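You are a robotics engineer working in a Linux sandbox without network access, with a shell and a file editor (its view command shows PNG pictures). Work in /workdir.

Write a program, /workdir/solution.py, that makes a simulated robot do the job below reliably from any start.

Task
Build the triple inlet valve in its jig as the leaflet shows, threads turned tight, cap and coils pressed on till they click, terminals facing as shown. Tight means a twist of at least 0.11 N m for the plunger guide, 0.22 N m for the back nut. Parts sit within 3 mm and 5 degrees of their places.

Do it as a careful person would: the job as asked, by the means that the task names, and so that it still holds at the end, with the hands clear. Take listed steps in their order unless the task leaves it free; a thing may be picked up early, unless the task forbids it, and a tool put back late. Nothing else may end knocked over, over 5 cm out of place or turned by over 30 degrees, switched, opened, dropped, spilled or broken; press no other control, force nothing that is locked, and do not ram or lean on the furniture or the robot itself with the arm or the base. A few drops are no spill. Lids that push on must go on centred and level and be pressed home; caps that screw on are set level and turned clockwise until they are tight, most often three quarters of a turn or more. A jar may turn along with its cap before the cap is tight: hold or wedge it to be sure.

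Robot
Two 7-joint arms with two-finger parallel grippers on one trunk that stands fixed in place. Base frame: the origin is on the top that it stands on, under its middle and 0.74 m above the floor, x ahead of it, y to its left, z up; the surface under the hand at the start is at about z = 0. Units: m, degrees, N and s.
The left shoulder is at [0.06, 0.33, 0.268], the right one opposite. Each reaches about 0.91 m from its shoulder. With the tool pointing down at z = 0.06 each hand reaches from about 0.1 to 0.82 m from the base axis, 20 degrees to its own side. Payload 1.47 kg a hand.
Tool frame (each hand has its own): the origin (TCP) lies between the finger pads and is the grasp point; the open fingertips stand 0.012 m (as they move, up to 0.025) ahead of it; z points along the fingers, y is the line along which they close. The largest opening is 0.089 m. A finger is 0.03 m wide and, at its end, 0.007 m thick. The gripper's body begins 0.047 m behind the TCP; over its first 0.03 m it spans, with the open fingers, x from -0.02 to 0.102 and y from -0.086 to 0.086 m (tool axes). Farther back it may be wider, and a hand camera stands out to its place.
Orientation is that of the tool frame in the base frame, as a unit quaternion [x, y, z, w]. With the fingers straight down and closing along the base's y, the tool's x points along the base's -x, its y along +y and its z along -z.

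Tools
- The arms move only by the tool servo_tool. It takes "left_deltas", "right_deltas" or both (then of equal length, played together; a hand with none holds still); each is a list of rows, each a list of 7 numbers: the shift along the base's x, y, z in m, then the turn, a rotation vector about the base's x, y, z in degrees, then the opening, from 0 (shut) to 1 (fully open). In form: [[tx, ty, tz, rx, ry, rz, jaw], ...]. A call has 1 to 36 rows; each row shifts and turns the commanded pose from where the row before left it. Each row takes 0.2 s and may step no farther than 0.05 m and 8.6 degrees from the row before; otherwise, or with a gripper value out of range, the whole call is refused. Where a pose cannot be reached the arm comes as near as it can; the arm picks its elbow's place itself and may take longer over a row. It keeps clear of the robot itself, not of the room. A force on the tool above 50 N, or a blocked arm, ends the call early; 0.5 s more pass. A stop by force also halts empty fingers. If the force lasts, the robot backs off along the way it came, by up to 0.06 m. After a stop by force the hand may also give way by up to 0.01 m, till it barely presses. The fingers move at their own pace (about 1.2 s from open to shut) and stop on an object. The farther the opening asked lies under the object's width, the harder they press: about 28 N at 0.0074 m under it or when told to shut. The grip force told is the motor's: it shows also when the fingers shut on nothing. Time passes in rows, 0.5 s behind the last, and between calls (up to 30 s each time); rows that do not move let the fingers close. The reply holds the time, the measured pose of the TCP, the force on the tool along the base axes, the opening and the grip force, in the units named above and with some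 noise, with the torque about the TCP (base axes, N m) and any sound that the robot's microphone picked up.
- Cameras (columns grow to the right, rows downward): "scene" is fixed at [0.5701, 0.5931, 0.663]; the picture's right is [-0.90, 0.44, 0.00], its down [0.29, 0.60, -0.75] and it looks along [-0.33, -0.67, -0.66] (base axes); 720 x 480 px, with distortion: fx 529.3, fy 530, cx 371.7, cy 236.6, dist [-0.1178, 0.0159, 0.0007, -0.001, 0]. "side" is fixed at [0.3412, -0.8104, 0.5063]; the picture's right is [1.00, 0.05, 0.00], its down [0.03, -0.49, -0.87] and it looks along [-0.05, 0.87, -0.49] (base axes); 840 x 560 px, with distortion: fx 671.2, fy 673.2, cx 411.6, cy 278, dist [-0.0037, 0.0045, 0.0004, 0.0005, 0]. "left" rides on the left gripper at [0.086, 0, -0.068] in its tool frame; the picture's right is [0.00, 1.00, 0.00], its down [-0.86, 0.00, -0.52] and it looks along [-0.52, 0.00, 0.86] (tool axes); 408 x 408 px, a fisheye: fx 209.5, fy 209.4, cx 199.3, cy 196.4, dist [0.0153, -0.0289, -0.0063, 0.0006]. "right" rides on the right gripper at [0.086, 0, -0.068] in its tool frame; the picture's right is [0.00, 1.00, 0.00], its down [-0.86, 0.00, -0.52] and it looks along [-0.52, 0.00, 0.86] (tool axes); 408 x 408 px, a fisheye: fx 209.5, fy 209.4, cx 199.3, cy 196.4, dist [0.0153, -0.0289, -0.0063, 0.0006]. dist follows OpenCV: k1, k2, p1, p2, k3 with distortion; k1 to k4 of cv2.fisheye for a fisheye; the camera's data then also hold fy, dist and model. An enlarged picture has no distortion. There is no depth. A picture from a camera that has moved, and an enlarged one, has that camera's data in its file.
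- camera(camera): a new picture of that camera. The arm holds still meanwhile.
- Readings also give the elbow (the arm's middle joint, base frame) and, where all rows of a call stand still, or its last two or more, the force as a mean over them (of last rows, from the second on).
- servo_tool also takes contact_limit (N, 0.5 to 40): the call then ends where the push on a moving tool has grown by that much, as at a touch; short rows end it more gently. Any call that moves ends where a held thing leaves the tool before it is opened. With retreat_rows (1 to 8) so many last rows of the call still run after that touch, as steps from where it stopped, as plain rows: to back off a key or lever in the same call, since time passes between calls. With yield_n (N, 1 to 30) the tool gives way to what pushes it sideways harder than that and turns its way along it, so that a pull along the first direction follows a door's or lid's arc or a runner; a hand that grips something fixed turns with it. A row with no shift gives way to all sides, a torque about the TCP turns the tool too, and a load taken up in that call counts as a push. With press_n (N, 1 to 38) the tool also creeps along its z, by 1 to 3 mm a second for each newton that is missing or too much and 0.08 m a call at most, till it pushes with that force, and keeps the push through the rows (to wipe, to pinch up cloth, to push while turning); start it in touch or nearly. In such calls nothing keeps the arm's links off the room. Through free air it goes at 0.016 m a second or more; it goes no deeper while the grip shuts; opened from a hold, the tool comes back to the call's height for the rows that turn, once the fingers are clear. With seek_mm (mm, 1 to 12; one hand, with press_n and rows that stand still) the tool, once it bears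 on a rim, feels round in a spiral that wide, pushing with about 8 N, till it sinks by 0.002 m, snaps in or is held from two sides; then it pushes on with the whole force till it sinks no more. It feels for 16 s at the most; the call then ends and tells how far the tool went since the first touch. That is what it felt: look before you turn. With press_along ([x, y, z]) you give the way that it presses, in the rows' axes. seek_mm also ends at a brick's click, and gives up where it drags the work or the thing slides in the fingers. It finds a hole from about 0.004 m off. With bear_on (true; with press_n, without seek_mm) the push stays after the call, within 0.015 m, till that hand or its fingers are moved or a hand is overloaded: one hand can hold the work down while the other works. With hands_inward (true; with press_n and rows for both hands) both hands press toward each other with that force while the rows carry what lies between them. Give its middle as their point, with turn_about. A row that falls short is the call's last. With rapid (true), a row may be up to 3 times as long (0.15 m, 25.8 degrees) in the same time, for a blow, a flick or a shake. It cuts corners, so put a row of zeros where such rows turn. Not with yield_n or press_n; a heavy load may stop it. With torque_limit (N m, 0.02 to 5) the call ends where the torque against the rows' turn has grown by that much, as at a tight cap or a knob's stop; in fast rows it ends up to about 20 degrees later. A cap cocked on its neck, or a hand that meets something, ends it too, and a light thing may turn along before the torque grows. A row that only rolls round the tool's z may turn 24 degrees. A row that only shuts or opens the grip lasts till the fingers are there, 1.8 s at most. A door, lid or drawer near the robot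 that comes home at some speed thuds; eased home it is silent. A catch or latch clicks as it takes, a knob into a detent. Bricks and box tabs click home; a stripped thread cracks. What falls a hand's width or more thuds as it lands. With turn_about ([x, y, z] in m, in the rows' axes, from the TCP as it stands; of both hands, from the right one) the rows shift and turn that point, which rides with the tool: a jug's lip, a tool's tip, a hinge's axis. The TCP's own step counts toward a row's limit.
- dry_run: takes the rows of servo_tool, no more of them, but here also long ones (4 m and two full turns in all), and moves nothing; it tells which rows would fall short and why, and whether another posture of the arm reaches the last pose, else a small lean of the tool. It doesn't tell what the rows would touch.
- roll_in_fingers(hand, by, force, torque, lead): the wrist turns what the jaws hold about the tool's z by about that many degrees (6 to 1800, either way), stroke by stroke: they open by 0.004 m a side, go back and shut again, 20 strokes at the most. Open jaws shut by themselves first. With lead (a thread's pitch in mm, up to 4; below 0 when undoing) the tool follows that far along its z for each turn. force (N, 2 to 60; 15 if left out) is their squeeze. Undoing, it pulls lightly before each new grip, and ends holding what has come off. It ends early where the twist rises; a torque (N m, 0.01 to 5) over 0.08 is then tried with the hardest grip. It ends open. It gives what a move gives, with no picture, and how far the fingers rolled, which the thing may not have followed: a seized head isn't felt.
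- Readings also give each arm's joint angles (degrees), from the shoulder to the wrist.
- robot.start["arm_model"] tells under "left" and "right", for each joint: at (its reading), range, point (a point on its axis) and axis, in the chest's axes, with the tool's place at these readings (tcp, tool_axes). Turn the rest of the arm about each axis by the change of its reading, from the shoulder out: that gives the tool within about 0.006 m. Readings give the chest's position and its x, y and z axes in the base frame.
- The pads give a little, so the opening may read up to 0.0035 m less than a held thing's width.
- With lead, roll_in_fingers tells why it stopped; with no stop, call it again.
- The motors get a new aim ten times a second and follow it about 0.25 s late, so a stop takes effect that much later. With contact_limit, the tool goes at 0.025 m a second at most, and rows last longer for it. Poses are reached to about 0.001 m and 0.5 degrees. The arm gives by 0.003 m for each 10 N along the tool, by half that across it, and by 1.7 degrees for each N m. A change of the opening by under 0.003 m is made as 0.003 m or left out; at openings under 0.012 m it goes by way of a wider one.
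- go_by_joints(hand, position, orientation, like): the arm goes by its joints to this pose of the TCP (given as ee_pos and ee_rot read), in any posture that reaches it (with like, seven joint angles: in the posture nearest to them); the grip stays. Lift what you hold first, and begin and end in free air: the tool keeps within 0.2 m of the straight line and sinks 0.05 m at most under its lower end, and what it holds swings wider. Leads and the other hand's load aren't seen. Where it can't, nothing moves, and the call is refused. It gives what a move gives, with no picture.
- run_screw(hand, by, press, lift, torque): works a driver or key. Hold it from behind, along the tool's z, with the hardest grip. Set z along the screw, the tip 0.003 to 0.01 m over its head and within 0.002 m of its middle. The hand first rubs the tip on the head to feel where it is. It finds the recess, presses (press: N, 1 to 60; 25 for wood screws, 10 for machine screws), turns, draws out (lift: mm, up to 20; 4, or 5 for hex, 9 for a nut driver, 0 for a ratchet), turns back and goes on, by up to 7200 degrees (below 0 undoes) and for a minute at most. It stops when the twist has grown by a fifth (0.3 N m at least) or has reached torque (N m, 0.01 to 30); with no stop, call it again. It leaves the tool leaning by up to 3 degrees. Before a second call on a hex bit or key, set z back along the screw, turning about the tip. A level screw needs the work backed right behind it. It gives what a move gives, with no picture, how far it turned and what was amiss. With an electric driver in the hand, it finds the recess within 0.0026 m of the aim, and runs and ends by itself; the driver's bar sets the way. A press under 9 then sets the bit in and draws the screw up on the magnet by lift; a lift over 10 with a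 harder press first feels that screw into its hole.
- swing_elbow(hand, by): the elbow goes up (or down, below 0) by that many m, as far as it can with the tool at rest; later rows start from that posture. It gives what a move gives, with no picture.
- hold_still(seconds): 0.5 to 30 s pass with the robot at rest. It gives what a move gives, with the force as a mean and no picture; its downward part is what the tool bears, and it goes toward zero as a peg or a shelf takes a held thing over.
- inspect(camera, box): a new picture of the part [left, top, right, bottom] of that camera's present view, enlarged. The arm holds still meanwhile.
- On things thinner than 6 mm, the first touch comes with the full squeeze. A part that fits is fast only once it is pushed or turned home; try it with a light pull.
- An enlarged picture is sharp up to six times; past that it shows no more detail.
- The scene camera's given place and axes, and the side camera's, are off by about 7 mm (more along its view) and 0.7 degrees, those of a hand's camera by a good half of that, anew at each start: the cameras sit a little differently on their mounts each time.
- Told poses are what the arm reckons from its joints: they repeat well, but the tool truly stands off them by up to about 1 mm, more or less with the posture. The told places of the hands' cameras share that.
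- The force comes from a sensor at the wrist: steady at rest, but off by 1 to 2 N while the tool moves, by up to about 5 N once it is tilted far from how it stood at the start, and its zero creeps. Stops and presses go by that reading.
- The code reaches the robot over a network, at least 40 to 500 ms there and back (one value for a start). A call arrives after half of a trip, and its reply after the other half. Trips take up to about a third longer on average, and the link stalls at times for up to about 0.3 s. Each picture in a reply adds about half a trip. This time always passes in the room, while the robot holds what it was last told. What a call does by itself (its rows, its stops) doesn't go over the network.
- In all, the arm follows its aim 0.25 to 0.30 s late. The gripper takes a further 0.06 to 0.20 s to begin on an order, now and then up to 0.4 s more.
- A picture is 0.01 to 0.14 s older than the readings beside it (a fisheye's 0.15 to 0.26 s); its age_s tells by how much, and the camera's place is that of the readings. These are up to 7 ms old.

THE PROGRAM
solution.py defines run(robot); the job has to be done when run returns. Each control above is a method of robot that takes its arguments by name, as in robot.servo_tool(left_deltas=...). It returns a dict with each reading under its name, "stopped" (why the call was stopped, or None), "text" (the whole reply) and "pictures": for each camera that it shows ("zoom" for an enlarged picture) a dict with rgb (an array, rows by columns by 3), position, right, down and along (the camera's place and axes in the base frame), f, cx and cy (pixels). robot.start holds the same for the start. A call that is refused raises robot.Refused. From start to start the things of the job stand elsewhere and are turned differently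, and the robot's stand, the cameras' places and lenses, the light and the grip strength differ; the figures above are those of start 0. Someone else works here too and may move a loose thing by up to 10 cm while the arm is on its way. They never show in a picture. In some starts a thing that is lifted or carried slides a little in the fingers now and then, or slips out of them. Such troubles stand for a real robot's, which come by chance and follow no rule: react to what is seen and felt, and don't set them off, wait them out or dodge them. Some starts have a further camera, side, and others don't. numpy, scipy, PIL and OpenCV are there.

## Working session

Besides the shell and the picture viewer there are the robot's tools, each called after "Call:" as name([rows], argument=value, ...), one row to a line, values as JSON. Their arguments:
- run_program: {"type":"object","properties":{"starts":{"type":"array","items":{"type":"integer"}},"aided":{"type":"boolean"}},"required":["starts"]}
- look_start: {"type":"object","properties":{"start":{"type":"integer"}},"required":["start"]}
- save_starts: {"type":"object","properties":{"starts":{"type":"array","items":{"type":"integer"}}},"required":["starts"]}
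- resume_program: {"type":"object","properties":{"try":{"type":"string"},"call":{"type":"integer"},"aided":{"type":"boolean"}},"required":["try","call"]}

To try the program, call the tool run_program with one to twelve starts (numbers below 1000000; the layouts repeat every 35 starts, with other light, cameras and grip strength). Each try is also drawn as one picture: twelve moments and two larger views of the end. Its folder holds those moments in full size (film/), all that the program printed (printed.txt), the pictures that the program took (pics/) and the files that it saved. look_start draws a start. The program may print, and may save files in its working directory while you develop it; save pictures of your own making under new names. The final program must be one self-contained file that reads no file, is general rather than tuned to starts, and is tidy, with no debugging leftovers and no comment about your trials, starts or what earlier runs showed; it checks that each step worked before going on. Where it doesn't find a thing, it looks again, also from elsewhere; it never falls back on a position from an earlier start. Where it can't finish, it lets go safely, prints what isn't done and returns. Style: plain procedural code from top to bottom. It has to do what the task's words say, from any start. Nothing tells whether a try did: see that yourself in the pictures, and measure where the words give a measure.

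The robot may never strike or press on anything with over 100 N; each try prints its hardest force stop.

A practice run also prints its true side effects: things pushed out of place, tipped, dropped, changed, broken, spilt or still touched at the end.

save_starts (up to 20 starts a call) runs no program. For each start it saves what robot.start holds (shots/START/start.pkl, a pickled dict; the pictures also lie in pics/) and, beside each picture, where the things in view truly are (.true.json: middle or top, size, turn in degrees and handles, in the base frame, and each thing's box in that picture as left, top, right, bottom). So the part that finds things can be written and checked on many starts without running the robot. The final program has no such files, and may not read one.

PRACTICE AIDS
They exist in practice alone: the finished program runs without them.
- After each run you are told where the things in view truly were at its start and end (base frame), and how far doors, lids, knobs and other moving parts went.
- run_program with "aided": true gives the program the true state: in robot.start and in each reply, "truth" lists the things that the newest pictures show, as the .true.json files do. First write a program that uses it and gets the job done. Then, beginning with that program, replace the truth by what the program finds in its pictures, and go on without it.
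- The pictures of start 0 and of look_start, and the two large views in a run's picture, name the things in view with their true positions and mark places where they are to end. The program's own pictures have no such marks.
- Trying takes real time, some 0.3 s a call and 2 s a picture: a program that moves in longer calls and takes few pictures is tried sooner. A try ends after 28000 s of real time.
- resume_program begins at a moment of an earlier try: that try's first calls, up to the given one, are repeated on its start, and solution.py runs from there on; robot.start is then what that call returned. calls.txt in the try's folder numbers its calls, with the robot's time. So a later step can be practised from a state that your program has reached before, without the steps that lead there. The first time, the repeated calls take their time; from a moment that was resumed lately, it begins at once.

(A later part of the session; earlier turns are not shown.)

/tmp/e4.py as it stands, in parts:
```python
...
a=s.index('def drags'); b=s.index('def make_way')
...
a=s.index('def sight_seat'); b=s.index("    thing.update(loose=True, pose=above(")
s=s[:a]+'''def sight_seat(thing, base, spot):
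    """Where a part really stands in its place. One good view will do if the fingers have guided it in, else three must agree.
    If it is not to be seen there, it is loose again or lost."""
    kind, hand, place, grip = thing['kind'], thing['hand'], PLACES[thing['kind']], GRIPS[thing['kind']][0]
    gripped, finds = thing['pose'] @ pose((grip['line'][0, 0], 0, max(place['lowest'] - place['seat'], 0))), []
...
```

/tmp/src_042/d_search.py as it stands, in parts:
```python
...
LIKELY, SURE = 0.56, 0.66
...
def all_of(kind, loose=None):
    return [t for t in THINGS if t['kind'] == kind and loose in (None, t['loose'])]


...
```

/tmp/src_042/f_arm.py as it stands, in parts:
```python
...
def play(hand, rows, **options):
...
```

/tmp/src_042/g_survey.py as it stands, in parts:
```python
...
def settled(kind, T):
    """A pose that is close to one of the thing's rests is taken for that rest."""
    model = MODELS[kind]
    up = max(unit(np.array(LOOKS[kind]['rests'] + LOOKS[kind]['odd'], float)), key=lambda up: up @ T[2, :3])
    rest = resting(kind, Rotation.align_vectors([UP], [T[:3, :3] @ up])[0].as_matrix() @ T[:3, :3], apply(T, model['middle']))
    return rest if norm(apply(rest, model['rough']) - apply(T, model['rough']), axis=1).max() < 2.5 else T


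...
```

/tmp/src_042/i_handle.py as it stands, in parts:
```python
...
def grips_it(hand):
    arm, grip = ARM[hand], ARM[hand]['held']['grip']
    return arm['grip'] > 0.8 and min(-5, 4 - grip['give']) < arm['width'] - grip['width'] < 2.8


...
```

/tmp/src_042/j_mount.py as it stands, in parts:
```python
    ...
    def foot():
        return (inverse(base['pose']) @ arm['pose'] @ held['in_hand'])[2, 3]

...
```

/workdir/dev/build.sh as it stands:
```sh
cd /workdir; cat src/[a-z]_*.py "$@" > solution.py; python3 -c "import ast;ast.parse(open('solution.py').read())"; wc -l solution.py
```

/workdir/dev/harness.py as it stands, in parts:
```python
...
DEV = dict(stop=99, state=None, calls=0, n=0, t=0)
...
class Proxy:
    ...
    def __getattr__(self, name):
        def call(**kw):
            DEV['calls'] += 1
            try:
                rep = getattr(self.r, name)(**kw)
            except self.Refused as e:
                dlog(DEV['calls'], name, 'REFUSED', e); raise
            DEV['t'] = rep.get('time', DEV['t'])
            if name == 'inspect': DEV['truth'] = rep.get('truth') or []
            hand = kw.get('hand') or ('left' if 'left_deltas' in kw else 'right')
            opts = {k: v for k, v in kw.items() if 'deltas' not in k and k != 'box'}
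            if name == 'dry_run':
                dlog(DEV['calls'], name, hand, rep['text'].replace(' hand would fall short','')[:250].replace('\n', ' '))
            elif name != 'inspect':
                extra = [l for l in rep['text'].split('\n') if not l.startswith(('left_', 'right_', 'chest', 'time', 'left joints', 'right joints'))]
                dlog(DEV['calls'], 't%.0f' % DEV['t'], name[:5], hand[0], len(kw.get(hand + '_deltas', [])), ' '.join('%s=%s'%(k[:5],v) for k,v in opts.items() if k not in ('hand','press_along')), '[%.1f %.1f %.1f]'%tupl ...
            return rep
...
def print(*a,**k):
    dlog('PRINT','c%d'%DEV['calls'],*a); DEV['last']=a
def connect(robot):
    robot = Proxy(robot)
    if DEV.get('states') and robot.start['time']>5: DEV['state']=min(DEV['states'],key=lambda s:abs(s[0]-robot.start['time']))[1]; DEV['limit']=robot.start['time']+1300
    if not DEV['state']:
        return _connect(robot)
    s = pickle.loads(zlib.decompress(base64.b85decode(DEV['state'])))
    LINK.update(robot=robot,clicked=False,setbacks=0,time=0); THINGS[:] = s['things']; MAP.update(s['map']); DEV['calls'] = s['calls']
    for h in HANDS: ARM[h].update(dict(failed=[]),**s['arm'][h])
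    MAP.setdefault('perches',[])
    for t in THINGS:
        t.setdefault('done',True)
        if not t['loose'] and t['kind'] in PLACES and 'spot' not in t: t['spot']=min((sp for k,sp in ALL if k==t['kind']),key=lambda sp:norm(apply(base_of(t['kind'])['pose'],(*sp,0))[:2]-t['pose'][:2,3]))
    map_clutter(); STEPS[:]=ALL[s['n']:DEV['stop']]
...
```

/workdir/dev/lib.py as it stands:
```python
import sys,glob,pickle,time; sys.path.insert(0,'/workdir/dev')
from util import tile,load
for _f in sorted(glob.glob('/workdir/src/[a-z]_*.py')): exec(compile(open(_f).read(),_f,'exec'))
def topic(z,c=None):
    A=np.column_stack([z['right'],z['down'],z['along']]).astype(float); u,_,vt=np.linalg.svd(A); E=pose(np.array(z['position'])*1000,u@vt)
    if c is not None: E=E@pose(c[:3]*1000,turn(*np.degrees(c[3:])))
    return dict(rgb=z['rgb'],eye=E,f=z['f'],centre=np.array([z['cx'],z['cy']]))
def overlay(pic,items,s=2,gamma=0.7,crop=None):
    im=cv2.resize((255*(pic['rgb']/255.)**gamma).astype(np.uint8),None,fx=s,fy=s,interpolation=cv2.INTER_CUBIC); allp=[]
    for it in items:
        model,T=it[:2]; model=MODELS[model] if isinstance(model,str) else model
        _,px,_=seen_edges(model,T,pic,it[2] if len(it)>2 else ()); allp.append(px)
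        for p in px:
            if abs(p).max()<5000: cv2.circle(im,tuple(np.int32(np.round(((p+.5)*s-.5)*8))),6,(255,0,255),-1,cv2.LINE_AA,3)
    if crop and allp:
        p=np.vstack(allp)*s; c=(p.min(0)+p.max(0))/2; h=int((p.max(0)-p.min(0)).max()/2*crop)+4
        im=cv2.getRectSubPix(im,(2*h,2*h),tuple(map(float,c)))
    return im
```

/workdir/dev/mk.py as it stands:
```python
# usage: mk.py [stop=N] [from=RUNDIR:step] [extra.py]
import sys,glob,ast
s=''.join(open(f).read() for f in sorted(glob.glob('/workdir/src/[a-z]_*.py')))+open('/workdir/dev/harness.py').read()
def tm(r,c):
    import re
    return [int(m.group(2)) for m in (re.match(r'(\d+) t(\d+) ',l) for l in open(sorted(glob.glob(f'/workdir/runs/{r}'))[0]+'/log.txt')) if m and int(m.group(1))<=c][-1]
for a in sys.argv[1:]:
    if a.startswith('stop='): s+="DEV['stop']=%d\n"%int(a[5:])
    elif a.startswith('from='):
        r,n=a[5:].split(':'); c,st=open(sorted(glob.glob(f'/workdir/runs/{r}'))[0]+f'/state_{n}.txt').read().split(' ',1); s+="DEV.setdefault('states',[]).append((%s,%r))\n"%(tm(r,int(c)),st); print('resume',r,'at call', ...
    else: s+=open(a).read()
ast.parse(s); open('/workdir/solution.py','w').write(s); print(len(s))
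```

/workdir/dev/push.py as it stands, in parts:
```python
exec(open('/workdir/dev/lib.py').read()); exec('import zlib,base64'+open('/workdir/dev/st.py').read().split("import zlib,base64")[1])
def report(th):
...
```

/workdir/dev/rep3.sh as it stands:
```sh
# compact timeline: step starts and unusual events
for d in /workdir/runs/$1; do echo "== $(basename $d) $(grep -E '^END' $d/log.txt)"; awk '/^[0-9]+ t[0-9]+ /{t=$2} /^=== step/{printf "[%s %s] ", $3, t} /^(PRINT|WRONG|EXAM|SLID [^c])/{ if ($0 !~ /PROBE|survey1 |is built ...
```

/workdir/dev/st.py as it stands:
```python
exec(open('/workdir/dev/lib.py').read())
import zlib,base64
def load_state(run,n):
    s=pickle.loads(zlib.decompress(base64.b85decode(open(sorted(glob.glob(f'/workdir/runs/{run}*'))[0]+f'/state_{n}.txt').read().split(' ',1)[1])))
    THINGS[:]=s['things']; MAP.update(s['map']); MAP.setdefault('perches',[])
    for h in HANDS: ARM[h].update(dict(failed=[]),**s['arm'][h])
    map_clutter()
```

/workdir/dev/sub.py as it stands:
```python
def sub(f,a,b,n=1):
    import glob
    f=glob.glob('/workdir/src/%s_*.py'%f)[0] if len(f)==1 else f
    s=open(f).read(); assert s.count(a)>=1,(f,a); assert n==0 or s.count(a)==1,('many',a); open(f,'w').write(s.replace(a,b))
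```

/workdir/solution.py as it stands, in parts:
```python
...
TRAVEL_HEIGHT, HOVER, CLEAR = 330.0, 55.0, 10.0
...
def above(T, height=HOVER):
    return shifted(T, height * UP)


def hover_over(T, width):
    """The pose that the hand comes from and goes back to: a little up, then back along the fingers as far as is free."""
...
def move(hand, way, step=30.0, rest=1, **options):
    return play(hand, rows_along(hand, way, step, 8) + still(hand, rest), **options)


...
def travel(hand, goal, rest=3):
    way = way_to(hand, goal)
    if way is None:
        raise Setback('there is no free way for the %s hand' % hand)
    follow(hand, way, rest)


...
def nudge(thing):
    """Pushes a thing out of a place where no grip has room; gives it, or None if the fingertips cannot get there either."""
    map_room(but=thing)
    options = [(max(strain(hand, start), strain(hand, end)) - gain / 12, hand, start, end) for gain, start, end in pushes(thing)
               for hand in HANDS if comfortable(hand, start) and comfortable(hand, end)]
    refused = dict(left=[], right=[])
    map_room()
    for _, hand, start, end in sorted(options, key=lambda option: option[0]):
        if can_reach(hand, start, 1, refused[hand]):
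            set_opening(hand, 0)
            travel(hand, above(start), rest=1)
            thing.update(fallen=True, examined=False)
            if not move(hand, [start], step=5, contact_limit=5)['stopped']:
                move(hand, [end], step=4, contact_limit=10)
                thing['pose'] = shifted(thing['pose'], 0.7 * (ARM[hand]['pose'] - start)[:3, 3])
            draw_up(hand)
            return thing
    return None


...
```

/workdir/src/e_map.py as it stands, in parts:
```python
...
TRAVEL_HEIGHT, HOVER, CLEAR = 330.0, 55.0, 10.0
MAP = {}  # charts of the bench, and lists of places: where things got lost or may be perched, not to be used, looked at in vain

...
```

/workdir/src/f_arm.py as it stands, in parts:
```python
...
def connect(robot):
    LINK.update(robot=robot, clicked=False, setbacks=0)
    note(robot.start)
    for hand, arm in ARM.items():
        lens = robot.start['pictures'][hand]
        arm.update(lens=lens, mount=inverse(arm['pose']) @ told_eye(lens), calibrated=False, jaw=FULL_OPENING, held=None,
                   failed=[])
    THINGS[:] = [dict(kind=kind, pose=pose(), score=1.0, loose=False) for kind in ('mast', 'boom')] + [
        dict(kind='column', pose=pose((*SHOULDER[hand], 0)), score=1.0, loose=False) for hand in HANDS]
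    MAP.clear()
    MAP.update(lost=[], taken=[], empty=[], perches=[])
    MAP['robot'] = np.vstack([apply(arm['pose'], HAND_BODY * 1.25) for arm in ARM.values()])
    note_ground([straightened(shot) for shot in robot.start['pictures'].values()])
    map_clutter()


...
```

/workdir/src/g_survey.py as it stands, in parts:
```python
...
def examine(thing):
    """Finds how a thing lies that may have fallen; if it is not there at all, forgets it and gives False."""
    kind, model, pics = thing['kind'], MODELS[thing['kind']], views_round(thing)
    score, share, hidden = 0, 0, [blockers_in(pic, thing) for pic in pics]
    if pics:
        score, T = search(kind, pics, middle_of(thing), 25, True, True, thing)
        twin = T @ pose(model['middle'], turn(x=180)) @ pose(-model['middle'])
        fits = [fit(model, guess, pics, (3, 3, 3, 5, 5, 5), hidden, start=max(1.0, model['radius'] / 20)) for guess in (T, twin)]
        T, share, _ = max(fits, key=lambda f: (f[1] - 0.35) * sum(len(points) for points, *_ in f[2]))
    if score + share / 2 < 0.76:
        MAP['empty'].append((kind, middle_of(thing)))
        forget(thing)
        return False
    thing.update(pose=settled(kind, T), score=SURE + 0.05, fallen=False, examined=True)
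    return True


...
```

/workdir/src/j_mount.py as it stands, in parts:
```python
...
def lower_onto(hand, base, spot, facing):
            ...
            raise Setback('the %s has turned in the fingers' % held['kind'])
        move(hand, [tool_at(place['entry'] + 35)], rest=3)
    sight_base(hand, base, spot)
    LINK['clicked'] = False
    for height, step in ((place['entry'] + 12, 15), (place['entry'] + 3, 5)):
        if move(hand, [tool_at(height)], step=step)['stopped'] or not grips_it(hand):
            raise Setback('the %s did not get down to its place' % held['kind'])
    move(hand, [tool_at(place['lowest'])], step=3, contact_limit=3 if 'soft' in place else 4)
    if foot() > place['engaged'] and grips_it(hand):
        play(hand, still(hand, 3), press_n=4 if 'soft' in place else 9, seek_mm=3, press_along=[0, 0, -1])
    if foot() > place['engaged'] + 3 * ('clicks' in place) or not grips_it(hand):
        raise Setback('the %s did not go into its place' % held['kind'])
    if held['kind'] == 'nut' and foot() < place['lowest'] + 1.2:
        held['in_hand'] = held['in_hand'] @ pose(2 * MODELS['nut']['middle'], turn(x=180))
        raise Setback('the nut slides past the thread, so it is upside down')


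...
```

View /workdir/runs/042_start1006/film.png

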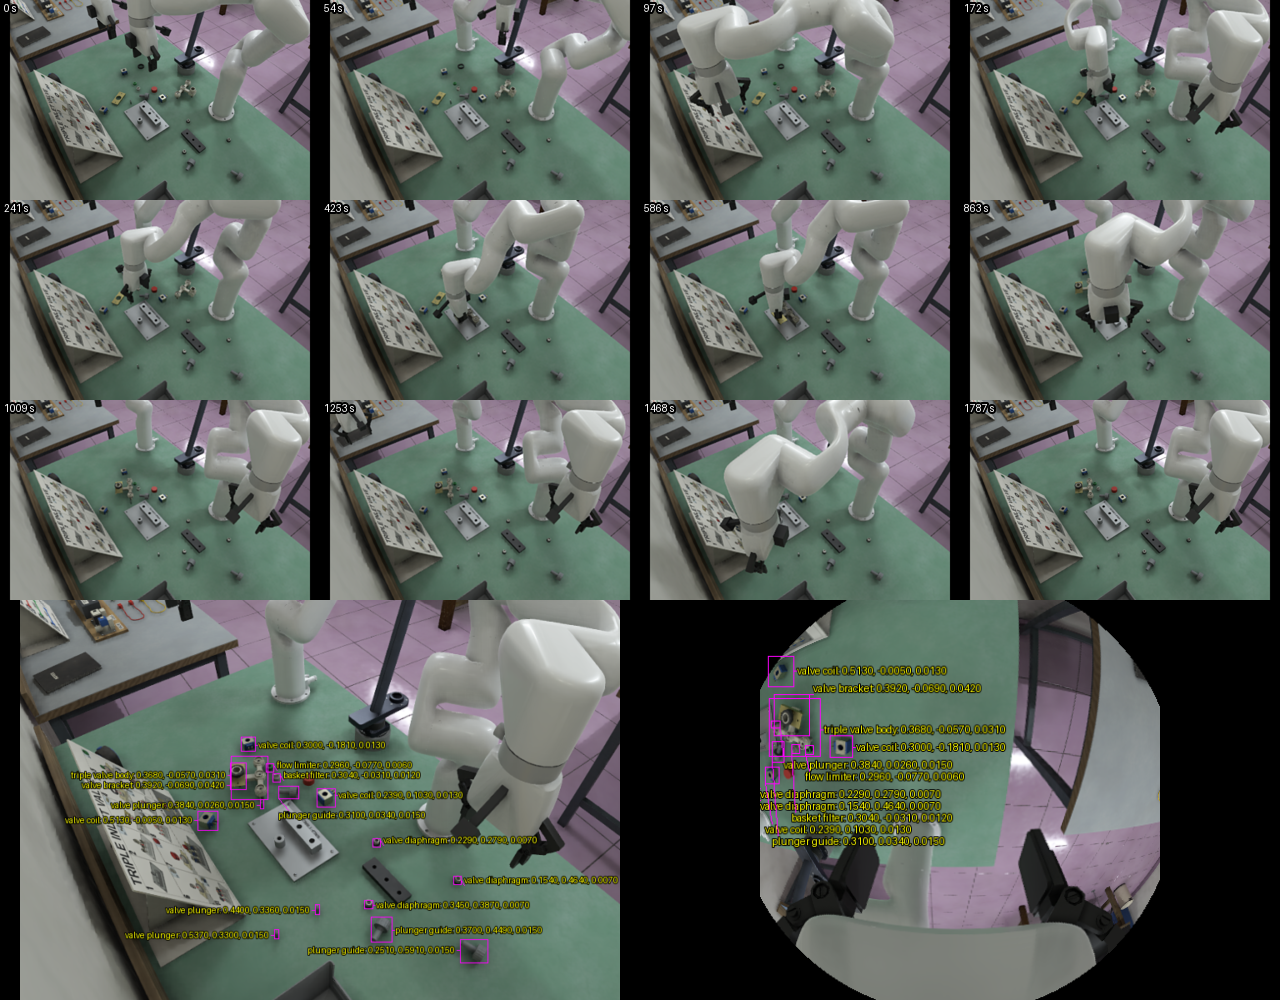

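```bash
cd /workdir; awk '$1>=417 && $1<=520 && $4!="dry_run"{printf "%s:%s:%s ",$1,$2,substr($4,1,4)}' runs/042_start1006/calls.txt; echo; ls runs/042_start1006/pics | head -5; cat runs/042_start1006/printed.txt | head -5; python3 - <<'EOF'
import glob,cv2,numpy as np,json,re
calls=[l.split() for l in open('/workdir/runs/042_start1006/calls.txt') if l[0].isdigit()]
ins=[int(c[0]) for c in calls if c[3]=='inspect']
fs=sorted(glob.glob('/workdir/runs/042_start1006/pics/*zoom*.png'),key=lambda f:int(re.findall(r'(\d+)_',f.split('/')[-1])[0]))
print(len(ins),len(fs),fs[:2])
sel=[(c,f) for c,f in zip(ins,fs) if 395<=c<=520][:24]
ims=[]
for c,f in sel:
    im=cv2.resize(cv2.imread(f),(260,260)); cv2.putText(im,str(c),(4,20),0,.7,(0,255,255),2); ims.append(im)
while len(ims)%6: ims.append(np.zeros_like(ims[0]))
cv2.imwrite('/workdir/dev/a.png',np.vstack([np.hstack(ims[i:i+6]) for i in range(0,len(ims),6)]))
EOF
```

```text
417:553.4:serv 418:554.9:serv 419:555.0:insp 420:555.1:insp 423:557.6:serv 425:563.6:serv 426:564.7:swin 427:565.9:serv 428:567.5:serv 429:567.5:insp 430:569.0:serv 432:572.2:serv 433:574.3:serv 434:574.4:insp 435:575.8:serv 438:582.4:serv 439:582.4:insp 440:582.5:insp 441:583.8:serv 442:585.0:serv 443:586.5:serv 444:589.8:serv 445:590.8:serv 446:592.2:serv 449:596.5:serv 450:596.5:insp 451:596.6:insp 452:597.8:serv 453:598.8:serv 454:600.1:serv 455:601.5:serv 456:602.5:serv 458:610.4:serv 459:613.2:serv 461:614.4:serv 462:620.6:serv 463:621.9:swin 464:623.0:serv 465:623.1:insp 467:624.1:serv 468:628.7:serv 469:628.8:insp 471:629.8:serv 472:634.4:serv 473:634.5:insp 474:636.2:serv 475:637.3:serv 477:643.3:serv 478:644.5:swin 479:645.6:serv 480:646.6:serv 482:652.5:serv 483:652.6:insp 484:652.7:insp 485:652.8:insp 486:652.9:insp 487:652.9:insp 489:655.8:serv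 490:655.8:insp 491:655.9:insp 492:656.0:insp 493:656.1:insp 494:656.1:insp 496:662.4:serv 497:663.6:swin 498:664.8:serv 499:666.6:serv 500:672.0:serv 502:674.8:serv 503:674.8:insp 504:674.9:insp 505:675.0:insp 506:675.1:insp 507:675.2:insp 509:681.0:serv 510:681.0:insp 511:681.1:insp 512:681.2:insp 513:681.3:insp 514:681.4:insp 516:686.6:serv 517:686.6:insp 518:686.7:insp 519:686.8:insp 520:686.9:insp 
000_left.json
000_left.png
000_right.json
000_right.png
000_scene.json
Setback with the bracket: the bracket did not come up.
Setback with the nut: the nut slides past the thread, so it is upside down.
Setback with the nut: the nut is not where it was seen.
Setback with the nut: no loose nut is to be found.
Setback with the nut: no loose nut is to be found.
735 735 ['/workdir/runs/042_start1006/pics/009_zoom.png', '/workdir/runs/042_start1006/pics/010_zoom.png']
```

View /workdir/dev/a.png

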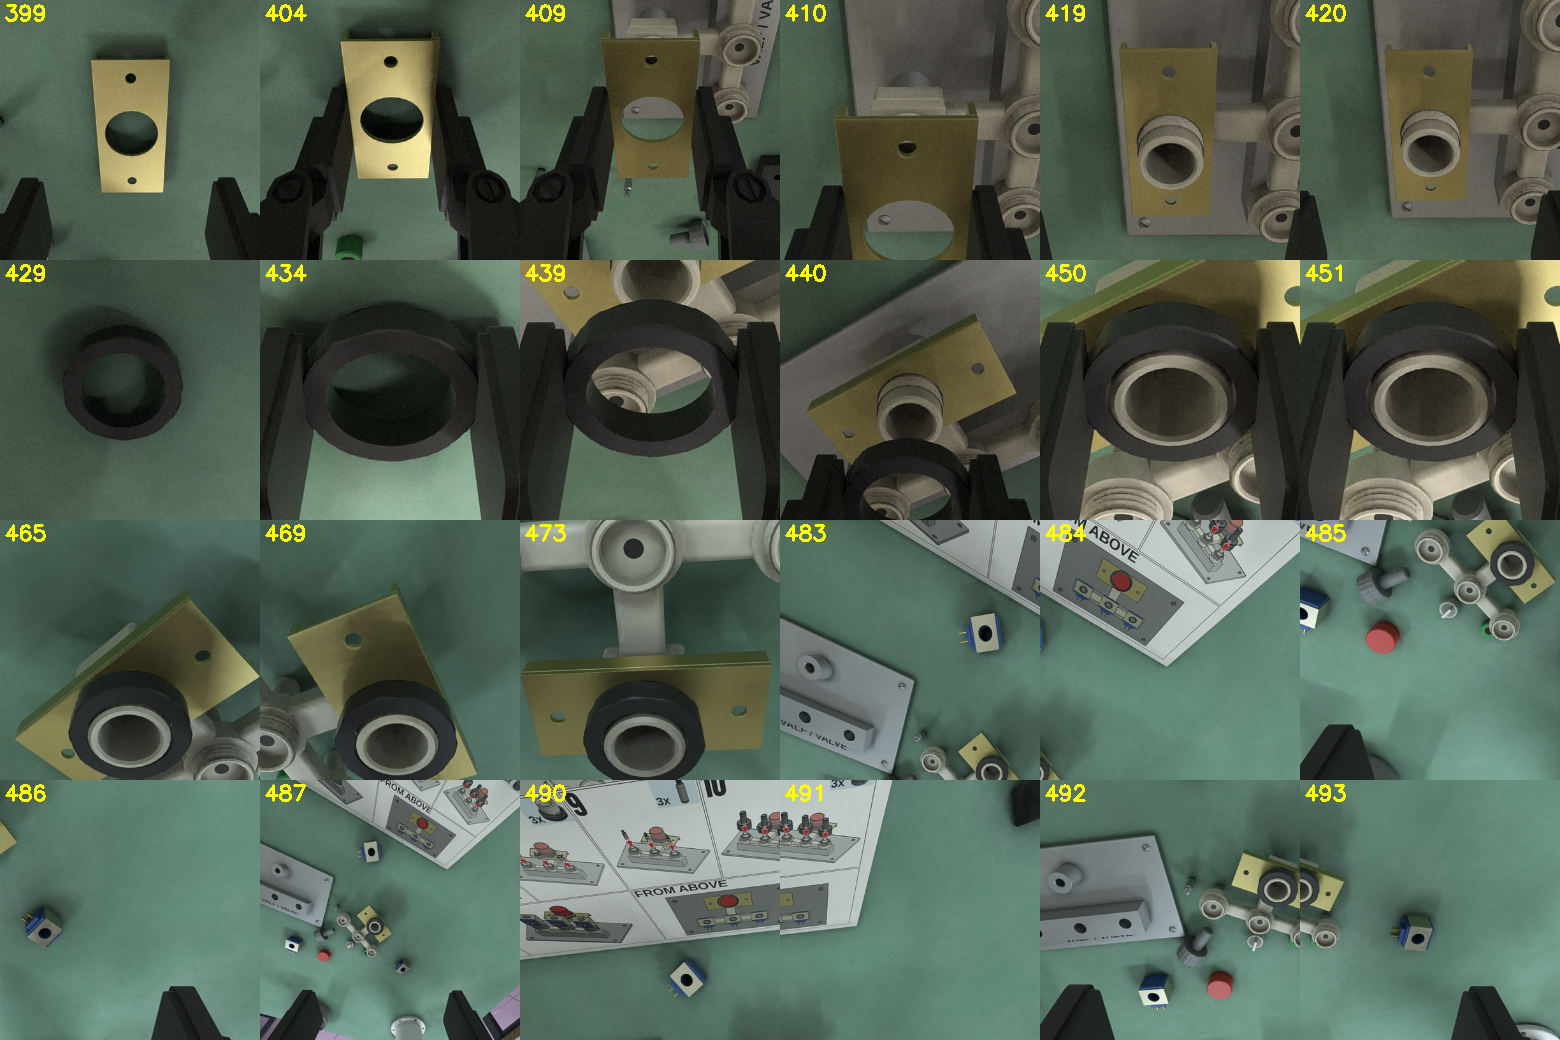

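```bash
cd /workdir; grep -h "^LOWER nut" runs/0*/log.txt | awk '{print $NF}' | sort -n | tr '\n' ' '; echo; grep -l "upside down" runs/0*/log.txt; for f in $(grep -l "upside down" runs/0*/log.txt); do grep -B4 "upside down" $f | cut -c1-170; done | head -30; echo; for f in runs/0[23]*/log.txt; do grep -B2 "^LOWER nut" $f | grep -A1 "seek" | cut -c1-150; done | head -30; grep -h "^SEAT nut" runs/03*/log.txt | awk '{print $5}' | sort -n | tr '\n' ' '
```

```text
47.5 50.1 50.1 50.2 50.8 50.8 51.0 51.1 51.1 51.1 51.1 51.2 51.2 51.2 51.2 51.3 51.3 51.3 51.3 51.3 51.3 51.3 51.3 51.4 51.4 51.4 51.4 51.4 51.4 51.4 51.4 51.5 51.5 51.5 51.5 51.5 51.5 51.5 51.5 51.6 51.6 51.6 51.6 51.6 51.7 51.7 51.7 51.7 51.8 51.8 51.8 51.8 51.9 51.9 51.9 52.0 52.2 52.4 52.6 

355 t462 servo r 3 press=9 seek_=3 [410.9 -1.2 85.6] F -0 -0 -0.4 w38.0 g23 j -19 42 5 the right tool went since the first touch: [-0.0004, -0.0025, -
LOWER nuts right foot 50.2
355 t521 servo l 3 press=9 seek_=3 [410.0 150.7 85.1] F -0 -0 0.7 w36.0 g28 j 0 36 -6 the left tool went since the first touch: [-0.0013, 0.0015, -0.0
LOWER nuts left foot 50.1
-1.3 -1.1 -1.1 -1.1 -1.0 -0.9 -0.9 -0.8 -0.8 -0.8 -0.7 -0.7 -0.7 -0.7 -0.7 -0.6 -0.6 -0.6 -0.6 -0.6 -0.5 -0.5 -0.5 -0.5 -0.5 -0.5 -0.5 -0.5 -0.4 -0.4 -0.4 -0.4 -0.4 -0.4 -0.4 -0.4 -0.4 -0.4 -0.3 -0.3 -0.3 -0.3 -0.3 -0.3 -0.3 -0.3 -0.3 -0.3 -0.2 -0.2 -0.2 -0.2 -0.2 -0.2 -0.1 -0.1 -0.1 -0.1 -0.1 -0.1 0.0 0.0 0.1 0.1 0.1 0.1 0.2 0.2 0.2 0.2 0.2 0.3 0.4 0.5 4.0 4.2 4.4 4.4 4.4 4.6 4.6 4.6 4.6 4.7 4.7 4.7 4.7 4.7 4.8 4.8 4.8 4.8 4.8 4.8 4.8 4.9 4.9 4.9 4.9 4.9 4.9 5.0 5.0 5.0 5.0 5.0 5.0 5.0 5.0 5.1 5.1 5.1 5.1 5.2 5.2 5.3 5.3 5.3 5.4 5.7 
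```

```bash
cd /workdir; python3 - <<'EOF'
import glob,cv2,numpy as np,re
rows=[]
for s in (1000,1001,1002,1003,1004,1005,1007):
    fs=sorted(glob.glob(f'/workdir/runs/042_start{s}/pics/*zoom*.png'),key=lambda f:int(re.findall(r'(\d+)_',f.split('/')[-1])[0]))
    a=cv2.resize(cv2.imread(fs[-2]),(240,240)); cv2.putText(a,str(s),(4,20),0,.7,(0,255,255),2)
    f=cv2.imread(sorted(glob.glob(f'/workdir/runs/042_start{s}/film/*.png'))[-1])
    hsv=cv2.cvtColor(f,cv2.COLOR_BGR2HSV); red=((hsv[...,0]<6)|(hsv[...,0]>174))&(hsv[...,1]>140)&(hsv[...,2]>70); red[:120]=0; red[:,:180]=0; red[:,520:]=0
    sc=cv2.blur(np.float32(red),(9,9)); y,x=np.unravel_index(sc.argmax(),sc.shape)
    b=cv2.resize(cv2.getRectSubPix(f,(130,130),(float(x+15),float(y+10))),(240,240),interpolation=cv2.INTER_CUBIC)
    rows.append(np.vstack([a,b]))
cv2.imwrite('/workdir/dev/a.png',np.hstack(rows))
EOF
```

```text
(no output)
```

View /workdir/dev/a.png

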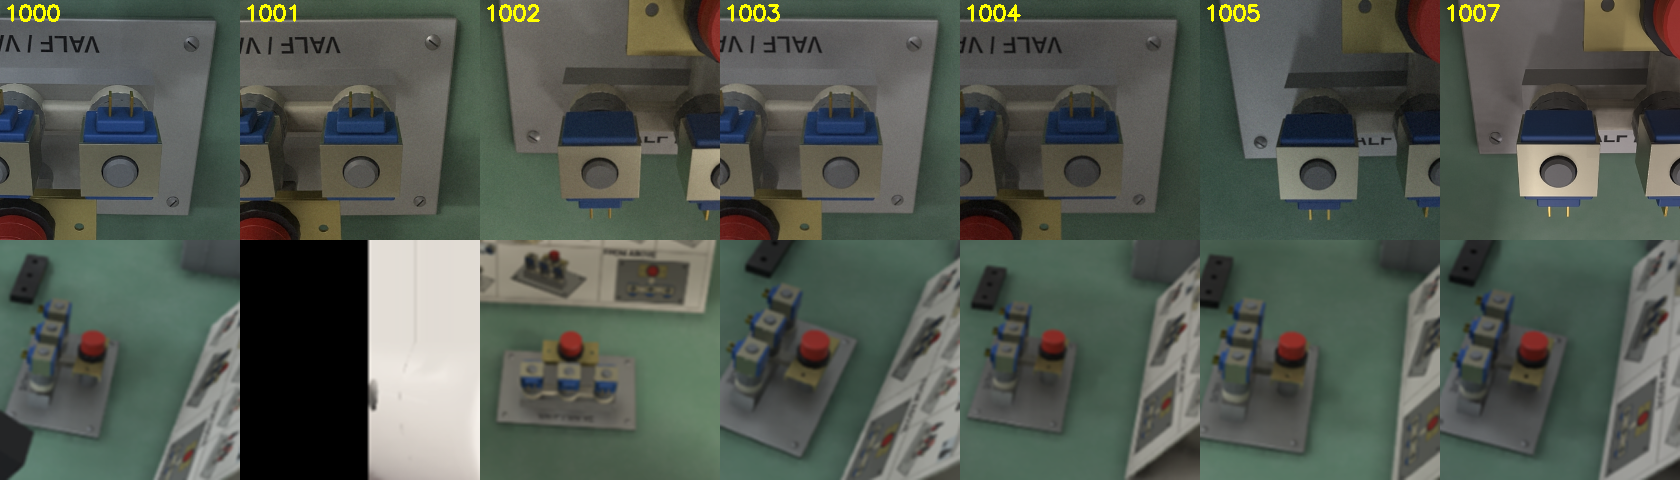

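```bash
cd /workdir; cat > /tmp/e5.py <<'EOF'
exec(open('/workdir/dev/sub.py').read())
sub('j','''    if foot() > place['engaged'] and grips_it(hand):
        play(''','''    sought = foot() > place['engaged'] and grips_it(hand)
    if sought:
        play(''')
sub('j','''    if held['kind'] == 'nut' and foot() < place['lowest'] + 1.2:
''','''    if held['kind'] == 'nut' and 'nut' in MAP['upset'] and foot() < (place['seat'] if sought else place['lowest']) + 1:
''')
sub('g','''    thing.update(pose=settled(kind, T), score=SURE + 0.05, fallen=False, examined=True)
''','''    thing.update(pose=settled(kind, T), score=SURE + 0.05, fallen=False, examined=True)
    MAP['upset'].add(kind)
''')
sub('f',"MAP.update(lost=[], taken=[], empty=[], perches=[])","MAP.update(lost=[], taken=[], empty=[], perches=[], upset=set())")
sub('e',"MAP = {}  # charts of the bench, and lists of places: where things got lost or may be perched, not to be used, looked at in vain",
"""# Charts of the bench; places where things got lost or may be perched, that are not to be used or were looked at in vain;
# and the kinds of which one may have been upset.
MAP = {}""")
s=open('/workdir/dev/harness.py').read()
s=s.replace("    MAP.setdefault('perches',[])\n","    MAP.setdefault('perches',[]); MAP.setdefault('upset',set())\n")
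s=s.replace("            DEV['calls'] += 1\n","            DEV['calls'] += 1; DEV['own']=DEV.get('own',0)+1\n            if DEV['state'] and (DEV['own']>620 or time.time()-DEV.setdefault('wall',time.time())>1200): raise RuntimeError('ABORT wall')\n")
open('/workdir/dev/harness.py','w').write(s)
s=open('/workdir/dev/st.py').read().replace("MAP.setdefault('perches',[])","MAP.setdefault('perches',[]); MAP.setdefault('upset',set())"); open('/workdir/dev/st.py','w').write(s)
EOF
python3 /tmp/e5.py; cat > dev/e11.py <<'EOF'

_conn4=connect
def connect(robot):
    _conn4(robot)
    for t in all_of('coil',loose=True): t['examined']=True
_shift4=shift
def shift(thing):
    if not DEV.get('first'): DEV['first']=1; return None
    return _shift4(thing)
_pick4=pick_up
def pick_up(*a):
    r=_pick4(*a)
    if r: raise RuntimeError('PICKED')
    return r
EOF
python3 dev/mk.py from=038_start3:17 dev/e11.py
```

```text
resume 038_start3 at call 1138
206790
```

Call:
resume_program(try="038_start3", call=1138, aided=true)

```text
start 3: the program ran to its end; ended at 2821 s after 534 calls; force stops 0; side effects: none; picture: runs/043_start3/film.png
truly, at the start (base frame, m): triple valve body middle [0.18, 0.022, 0.031], turned -92.0 degrees; valve diaphragm middle [0.412, 0.168, 0.007], turned -161.0 degrees; valve plunger middle [0.182, 0.262, 0.015], turned 169.0 degrees; valve diaphragm middle [0.191, 0.122, 0.007], turned -111.0 degrees; valve plunger middle [0.036, 0.217, 0.015], turned -123.0 degrees; valve diaphragm middle [0.25, 0.027, 0.007], turned 95.0 degrees; valve plunger middle [0.307, 0.158, 0.015], turned 108.0 degrees; valve bracket middle [0.322, -0.196, 0.005], turned -83.0 degrees; flow limiter middle [0.203, -0.088, 0.006], turned -152.0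 degrees; basket filter middle [0.277, -0.29, 0.012], turned 126.0 degrees; plunger guide middle [0.061, 0.083, 0.015], turned 97.0 degrees; valve coil middle [0.071, -0.095, 0.013], turned -175.0 degrees; plunger guide middle [0.122, 0.183, 0.015], turned -131.0 degrees; valve coil middle [0.003, -0.238, 0.013], turned 113.0 degrees; plunger guide middle [0.298, 0.263, 0.015], turned 146.0 degrees; valve coil middle [0.346, -0.361, 0.013], turned 29.0 degrees
truly, at the end (base frame, m): triple valve body middle [0.333, 0.0, 0.039], turned -90.0 degrees; valve diaphragm middle [0.305, 0.05, 0.051], turned -176.0 degrees; valve plunger middle [0.306, 0.0, 0.065], turned 126.0 degrees; valve diaphragm middle [0.305, 0.0, 0.051], turned -130.0 degrees; valve plunger middle [0.306, 0.051, 0.065], turned -125.0 degrees; valve diaphragm middle [0.305, -0.05, 0.051], turned 77.0 degrees; valve plunger middle [0.305, -0.05, 0.065], turned 93.0 degrees; valve bracket middle [0.36, 0.001, 0.05], turned -90.0 degrees; flow limiter middle [0.361, 0.0, 0.05], turned -132.0 degrees; basket filter middle [0.36, 0.0, 0.067], turned 168.0 degrees; plunger guide middle [0.306, -0.05, 0.066], turned -85.0 degrees; valve coil middle [0.299, -0.05, 0.073], turned -90.0 degrees; plunger guide middle [0.305, 0.0, 0.066], turned -9.0 degrees; valve coil middle [0.003, -0.238, 0.013], turned 113.0 degrees; plunger guide middle [0.305, 0.05, 0.066], turned -67.0 degrees; valve coil middle [0.299, 0.0, 0.073], turned -90.0 degrees
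CRASH   File "solution.py", line 1964, in take_step     if LINK['setbacks']>=6: raise RuntimeError('ABORT setbacks')                             ^^^^^^^^^^^^^^^^^^^^^^^^^^^^^^^^^^^^ RuntimeError: ABORT setbacks
```

```bash
cd /workdir; sh dev/build.sh; r=$(ls runs | tail -1); sh dev/rep3.sh $r 2500; grep -v -E "   fit|locate|every row|none of" runs/$r/log.txt | awk '/dry_run/{n++; if(n%8) next} {print}' | cut -c1-190 | head -70
```

```text
1906 solution.py
== 043_start3 END t2821 cpu 49 mem 324
[17 ] c1147 there is no free way for the left hand. | c1163 the hand did not get down to the coil. | Eyes:coil@c1358 c1412 there is no free way for the left hand. | c1426 the hand did not get down to the coil. | c1590 the left hand did not arrive: it fell short. | Eyes:coil@c1614 c1670 there is no free way for the left hand. | c1672 CRASH   File "solution.py", line 1964, in take_step     if LINK['setb | 

=== step 17 ('coil', (0, 50.0)) call 1138 cpu 2
1140 t2330 servo r 36  [291.4 -505.3 320.8] F 0 -2 1.3 w69.9 g0 j -4 83 -47  
1141 t2331 servo r 3  [258.1 -527.6 330.6] F 0 -2 1.1 w69.9 g0 j -5 85 -39  
1144 t2334 servo l 2  [258.7 528.4 331.2] F -0 0 -0.1 w0.0 g22 j -6 86 -37  
PRINT c1147 Setback with the coil: there is no free way for the left hand.
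1148 t2338 servo l 2  [258.7 528.4 331.1] F -0 0 -0.2 w0.0 g23 j -6 86 -37  
1149 t2339 servo r 2  [258.4 -527.5 330.9] F 0 -2 1.2 w69.9 g0 j -5 85 -39  
PLAN coil [   3. -238.   13.] up 1.00 left w 41.5 [-85. 440.  30. -42.  38.] gap -6 -> up 1.00 cpu 0.1
1154 t2344 servo l 2  [258.7 528.4 331.1] F -0 0 -0.2 w49.6 g0 j -6 86 -37  
1156 dry_run left left: row 23, 24, 25, 26, 27, 28 (row 23: the arm would meet the other arm; short by 0.027 m and 3.0 degrees; another posture of the arm reaches the last pose)
1158 t2353 servo l 36  [106.6 -103.3 180.9] F -0 1 -0.2 w49.6 g0 j 62 30 -84  
1159 t2357 servo l 14  [23.8 -204.7 76.6] F -0 1 -0.6 w49.6 g0 j 77 10 -112  
1160 t2358 servo l 2  [24.0 -204.7 75.7] F -0 1 -0.1 w67.0 g0 j 78 10 -112  
LOOK coil c1161 [   4. -238.   13.] tilt 0 truth [   3. -238.   13.] 0 
1162 t2361 servo l 2  [23.9 -204.7 75.6] F -0 1 0.0 w55.5 g0 j 78 10 -112  
PRINT c1163 Setback with the coil: the hand did not get down to the coil.
1164 t2363 servo l 2  [23.9 -204.7 75.6] F -0 1 0.0 w55.5 g0 j 78 10 -112  
1165 t2364 servo r 2  [258.4 -527.6 330.9] F 0 -2 1.1 w69.9 g0 j -5 85 -39  
1168 t2373 servo l 36  [395.4 302.7 278.0] F -0 0 -0.2 w55.5 g0 j 12 64 -49  
1169 t2377 servo l 13  [257.6 527.7 331.1] F -0 0 -0.8 w55.5 g0 j -7 86 -36  
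1175 dry_run left left: row 28, 29 (row 28: the arm would meet the robot's body; short by 0.007 m and 0.0 degrees; another posture of the arm reaches the last pose)
1183 dry_run left left: row 20, 21, 22, 23, 24, 25, 26, 27, 28, 29, 30 (row 20: the arm would meet the other arm; short by 0.027 m and 2.0 degrees; no clear posture reaches the last pose fro
1191 dry_run left left: row 28, 29 (row 28: the arm would meet the robot's body; short by 0.012 m and 0.0 degrees; another posture of the arm reaches the last pose)
1199 dry_run right right: row 28, 29 (row 28: the arm would meet the robot's body; short by 0.011 m and 0.0 degrees; another posture of the arm reaches the last pose)
1207 dry_run right right: row 29, 30 (row 29: the arm would meet the robot's body; short by 0.008 m and 0.0 degrees; another posture of the arm reaches the last pose)
1215 dry_run right right: row 28, 29 (row 28: the arm would meet the robot's body; short by 0.008 m and 0.0 degrees; another posture of the arm reaches the last pose)
1223 dry_run left left: row 21, 22, 23, 24, 25, 26, 27, 28, 29, 30 (row 21: the arm would meet the other arm; short by 0.006 m and 1.0 degrees; no clear posture reaches the last pose from he
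1231 dry_run left left: row 29, 30 (row 29: the arm would meet the robot's body; short by 0.011 m and 0.0 degrees; another posture of the arm reaches the last pose)
1239 dry_run left left: row 28 (row 28: the arm would meet the robot's body; short by 0.007 m and 0.0 degrees; another posture of the arm reaches the last pose)
1247 dry_run right right: row 29, 30 (row 29: the arm would meet the robot's body; short by 0.013 m and 0.0 degrees; no clear posture reaches the last pose from here; it does with the tool t
1255 dry_run right right: row 29, 30 (row 29: the arm would meet the robot's body; short by 0.011 m and 0.0 degrees; another posture of the arm reaches the last pose)
1263 dry_run left left: row 24, 25, 26, 27, 28 (row 24: the arm would meet the robot's body; short by 0.066 m and 9.0 degrees; another posture of the arm reaches the last pose)
1271 dry_run right right: row 29, 30 (row 29: the arm would meet the robot's body; short by 0.031 m and 0.0 degrees; no clear posture reaches the last pose from here)
1279 dry_run left left: row 29 (row 29: the arm would meet the robot's body; short by 0.007 m and 0.0 degrees; another posture of the arm reaches the last pose)
1287 dry_run left left: row 29 (row 29: the arm would meet the robot's body; short by 0.007 m and 0.0 degrees; another posture of the arm reaches the last pose)
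1295 dry_run left left: row 29 (row 29: the arm would meet the robot's body; short by 0.007 m and 0.0 degrees; another posture of the arm reaches the last pose)
1303 dry_run left left: row 23, 24, 25, 26, 27, 28 (row 23: the arm would meet the other arm; short by 0.071 m and 4.0 degrees; another posture of the arm reaches the last pose)
1311 dry_run right right: row 29, 30 (row 29: the arm would meet the robot's body; short by 0.011 m and 0.0 degrees; another posture of the arm reaches the last pose)
1319 dry_run right right: row 29, 30 (row 29: the arm would meet the robot's body; short by 0.011 m and 0.0 degrees; another posture of the arm reaches the last pose)
1327 dry_run right right: row 26, 27 (row 26: the arm would meet the robot's body; short by 0.007 m and 0.0 degrees; another posture of the arm reaches the last pose)
1335 dry_run left left: row 23, 24, 25, 26, 27, 28, 29, 30 (row 23: the arm would meet the other arm; short by 0.019 m and 1.0 degrees; no clear posture reaches the last pose from here)
1338 t2461 servo l 2  [258.1 527.5 331.3] F -1 0 -0.4 w88.8 g0 j -7 86 -36  
1339 t2469 servo l 36  [331.3 57.2 188.4] F -1 0 -0.4 w88.8 g0 j 26 64 58  
1340 t2475 servo l 26  [17.4 -208.3 91.9] F -0 0 -0.7 w88.8 g0 j -12 19 158  
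1345 t2485 servo l 36  [379.5 273.2 243.3] F -0 0 -0.3 w88.8 g0 j 11 75 22  
1346 t2491 servo l 22  [257.2 527.2 331.1] F -0 0 -0.3 w88.8 g0 j -9 86 -34  
1349 t2493 servo r 2  [258.3 -527.8 330.8] F -0 -2 1.4 w88.8 g0 j -4 85 -40  
1350 t2502 servo r 36  [-13.1 -134.9 120.4] F 0 -2 1.5 w88.8 g0 j 29 69 -156  
1351 t2504 servo r 10  [17.1 -216.1 95.9] F -0 -2 1.4 w88.8 g0 j 26 80 -160 right hand out of reach, approached as far as the arm can: row 7 (row 7: the arm would meet the robot's body; shor
1354 t2506 servo r 2  [17.2 -215.8 96.1] F -0 -2 1.5 w88.8 g0 j 26 80 -160  
1355 t2513 servo r 27  [25.2 -187.1 80.4] F 0 -2 1.4 w88.8 g0 j 39 84 -15  
1356 t2514 swing r 0 by=0.3 [25.4 -187.4 80.2] F 0 -2 1.4 w88.8 g0 j 19 71 6 right hand out of reach, approached as far as the arm can: row 1 
1357 t2516 servo r 3  [25.4 -187.2 80.3] F 0 -2 1.4 w88.8 g0 j 19 71 6  
EXAM yes coil c1358 [   3. -239.   13.] tilt 0 truth [   3. -238.   13.] 0 0.70 [0.59 0.5 ] 8s
1360 t2533 servo r 35  [257.9 -527.8 330.9] F -0 -2 1.2 w88.8 g0 j -24 93 -16  
1361 t2534 swing r 0 by=0.3 [257.8 -527.5 331.1] F -0 -2 1.2 w88.8 g0 j -9 87 -35 right hand out of reach, approached as far as the arm can: row 1 
1362 t2536 servo r 3  [258.2 -528.4 331.3] F -0 -2 1.2 w88.8 g0 j -9 86 -34  
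1366 dry_run right right: row 29, 30 (row 29: the arm would meet the robot's body; short by 0.025 m and 0.0 degrees; no clear posture reaches the last pose from here; it does with the tool t
1374 dry_run right right: row 29, 30 (row 29: the arm would meet the robot's body; short by 0.013 m and 0.0 degrees; no clear posture reaches the last pose from here; it does with the tool t
1382 dry_run right right: row 29, 30 (row 29: the arm would meet the robot's body; short by 0.02 m and 0.0 degrees; no clear posture reaches the last pose from here)
1390 dry_run right right: row 29, 30 (row 29: the arm would meet the robot's body; short by 0.027 m and 0.0 degrees; no clear posture reaches the last pose from here; it does with the tool t
1398 dry_run right right: row 29, 30 (row 29: the arm would meet the robot's body; short by 0.017 m and 0.0 degrees; no clear posture reaches the last pose from here)
1406 dry_run left left: row 20, 21, 22, 23, 24, 25, 26, 27, 28, 29 (row 20: the arm would meet the other arm; short by 0.039 m and 3.0 degrees; no clear posture reaches the last pose from he
1409 t2565 servo l 2  [257.5 527.2 331.0] F -0 0 -0.4 w0.0 g20 j -9 86 -34  
PRINT c1412 Setback with the coil: there is no free way for the left hand.
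1413 t2567 servo l 2  [257.5 527.2 331.0] F -0 0 -0.2 w0.0 g20 j -9 86 -34  
1414 t2569 servo r 2  [258.2 -528.3 331.3] F -0 -2 1.4 w88.8 g0 j -9 86 -34  
PLAN coil [   3. -239.   13.] up 1.00 left w 41.5 [-85. 445.  30. 137. -37.] gap -8 -> up 1.00 cpu 0.1
1417 t2573 servo l 2  [257.5 527.2 330.9] F -0 0 -0.2 w49.2 g0 j -9 86 -34  
1419 t2581 servo l 36  [241.0 -10.4 154.4] F 0 0 -0.3 w49.2 g0 j 42 59 58  
```

```bash
cd /workdir; cat > /tmp/e6.py <<'EOF'
exec(open('/workdir/dev/sub.py').read())
sub('i',"            travel(hand, above(start), rest=1)\n","            travel(hand, hover_over(start, 0), rest=1)\n")
sub('i',"if not move(hand, [start], step=5, contact_limit=5)['stopped']:","if not move(hand, [above(start, CLEAR), start], step=5, contact_limit=5)['stopped']:")
EOF
python3 /tmp/e6.py; sh dev/build.sh; cp -r src /tmp/src_044; cp solution.py /tmp/solution_044.py; python3 -c "
import solution; print('ok', len(solution.STEPS))"; diff runs/042_start1000/solution.py solution.py; grep -n -i -E "DEV|dlog|truth|pickle|trial run|start [0-9]" solution.py | head
```

```text
1906 solution.py
ok 18
633c633,635
< MAP = {}  # charts of the bench, and lists of places: where things got lost or may be perched, not to be used, looked at in vain
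---
> # Charts of the bench; places where things got lost or may be perched, that are not to be used or were looked at in vain;
> # and the kinds of which one may have been upset.
> MAP = {}
861c863
<     MAP.update(lost=[], taken=[], empty=[], perches=[])
---
>     MAP.update(lost=[], taken=[], empty=[], perches=[], upset=set())
1187a1190
>     MAP['upset'].add(kind)
1537c1540
<             travel(hand, above(start), rest=1)
---
>             travel(hand, hover_over(start, 0), rest=1)
1539c1542
<             if not move(hand, [start], step=5, contact_limit=5)['stopped']:
---
>             if not move(hand, [above(start, CLEAR), start], step=5, contact_limit=5)['stopped']:
1672c1675,1676
<     if foot() > place['engaged'] and grips_it(hand):
---
>     sought = foot() > place['engaged'] and grips_it(hand)
>     if sought:
1676c1680
<     if held['kind'] == 'nut' and foot() < place['lowest'] + 1.2:
---
>     if held['kind'] == 'nut' and 'nut' in MAP['upset'] and foot() < (place['seat'] if sought else place['lowest']) + 1:
```

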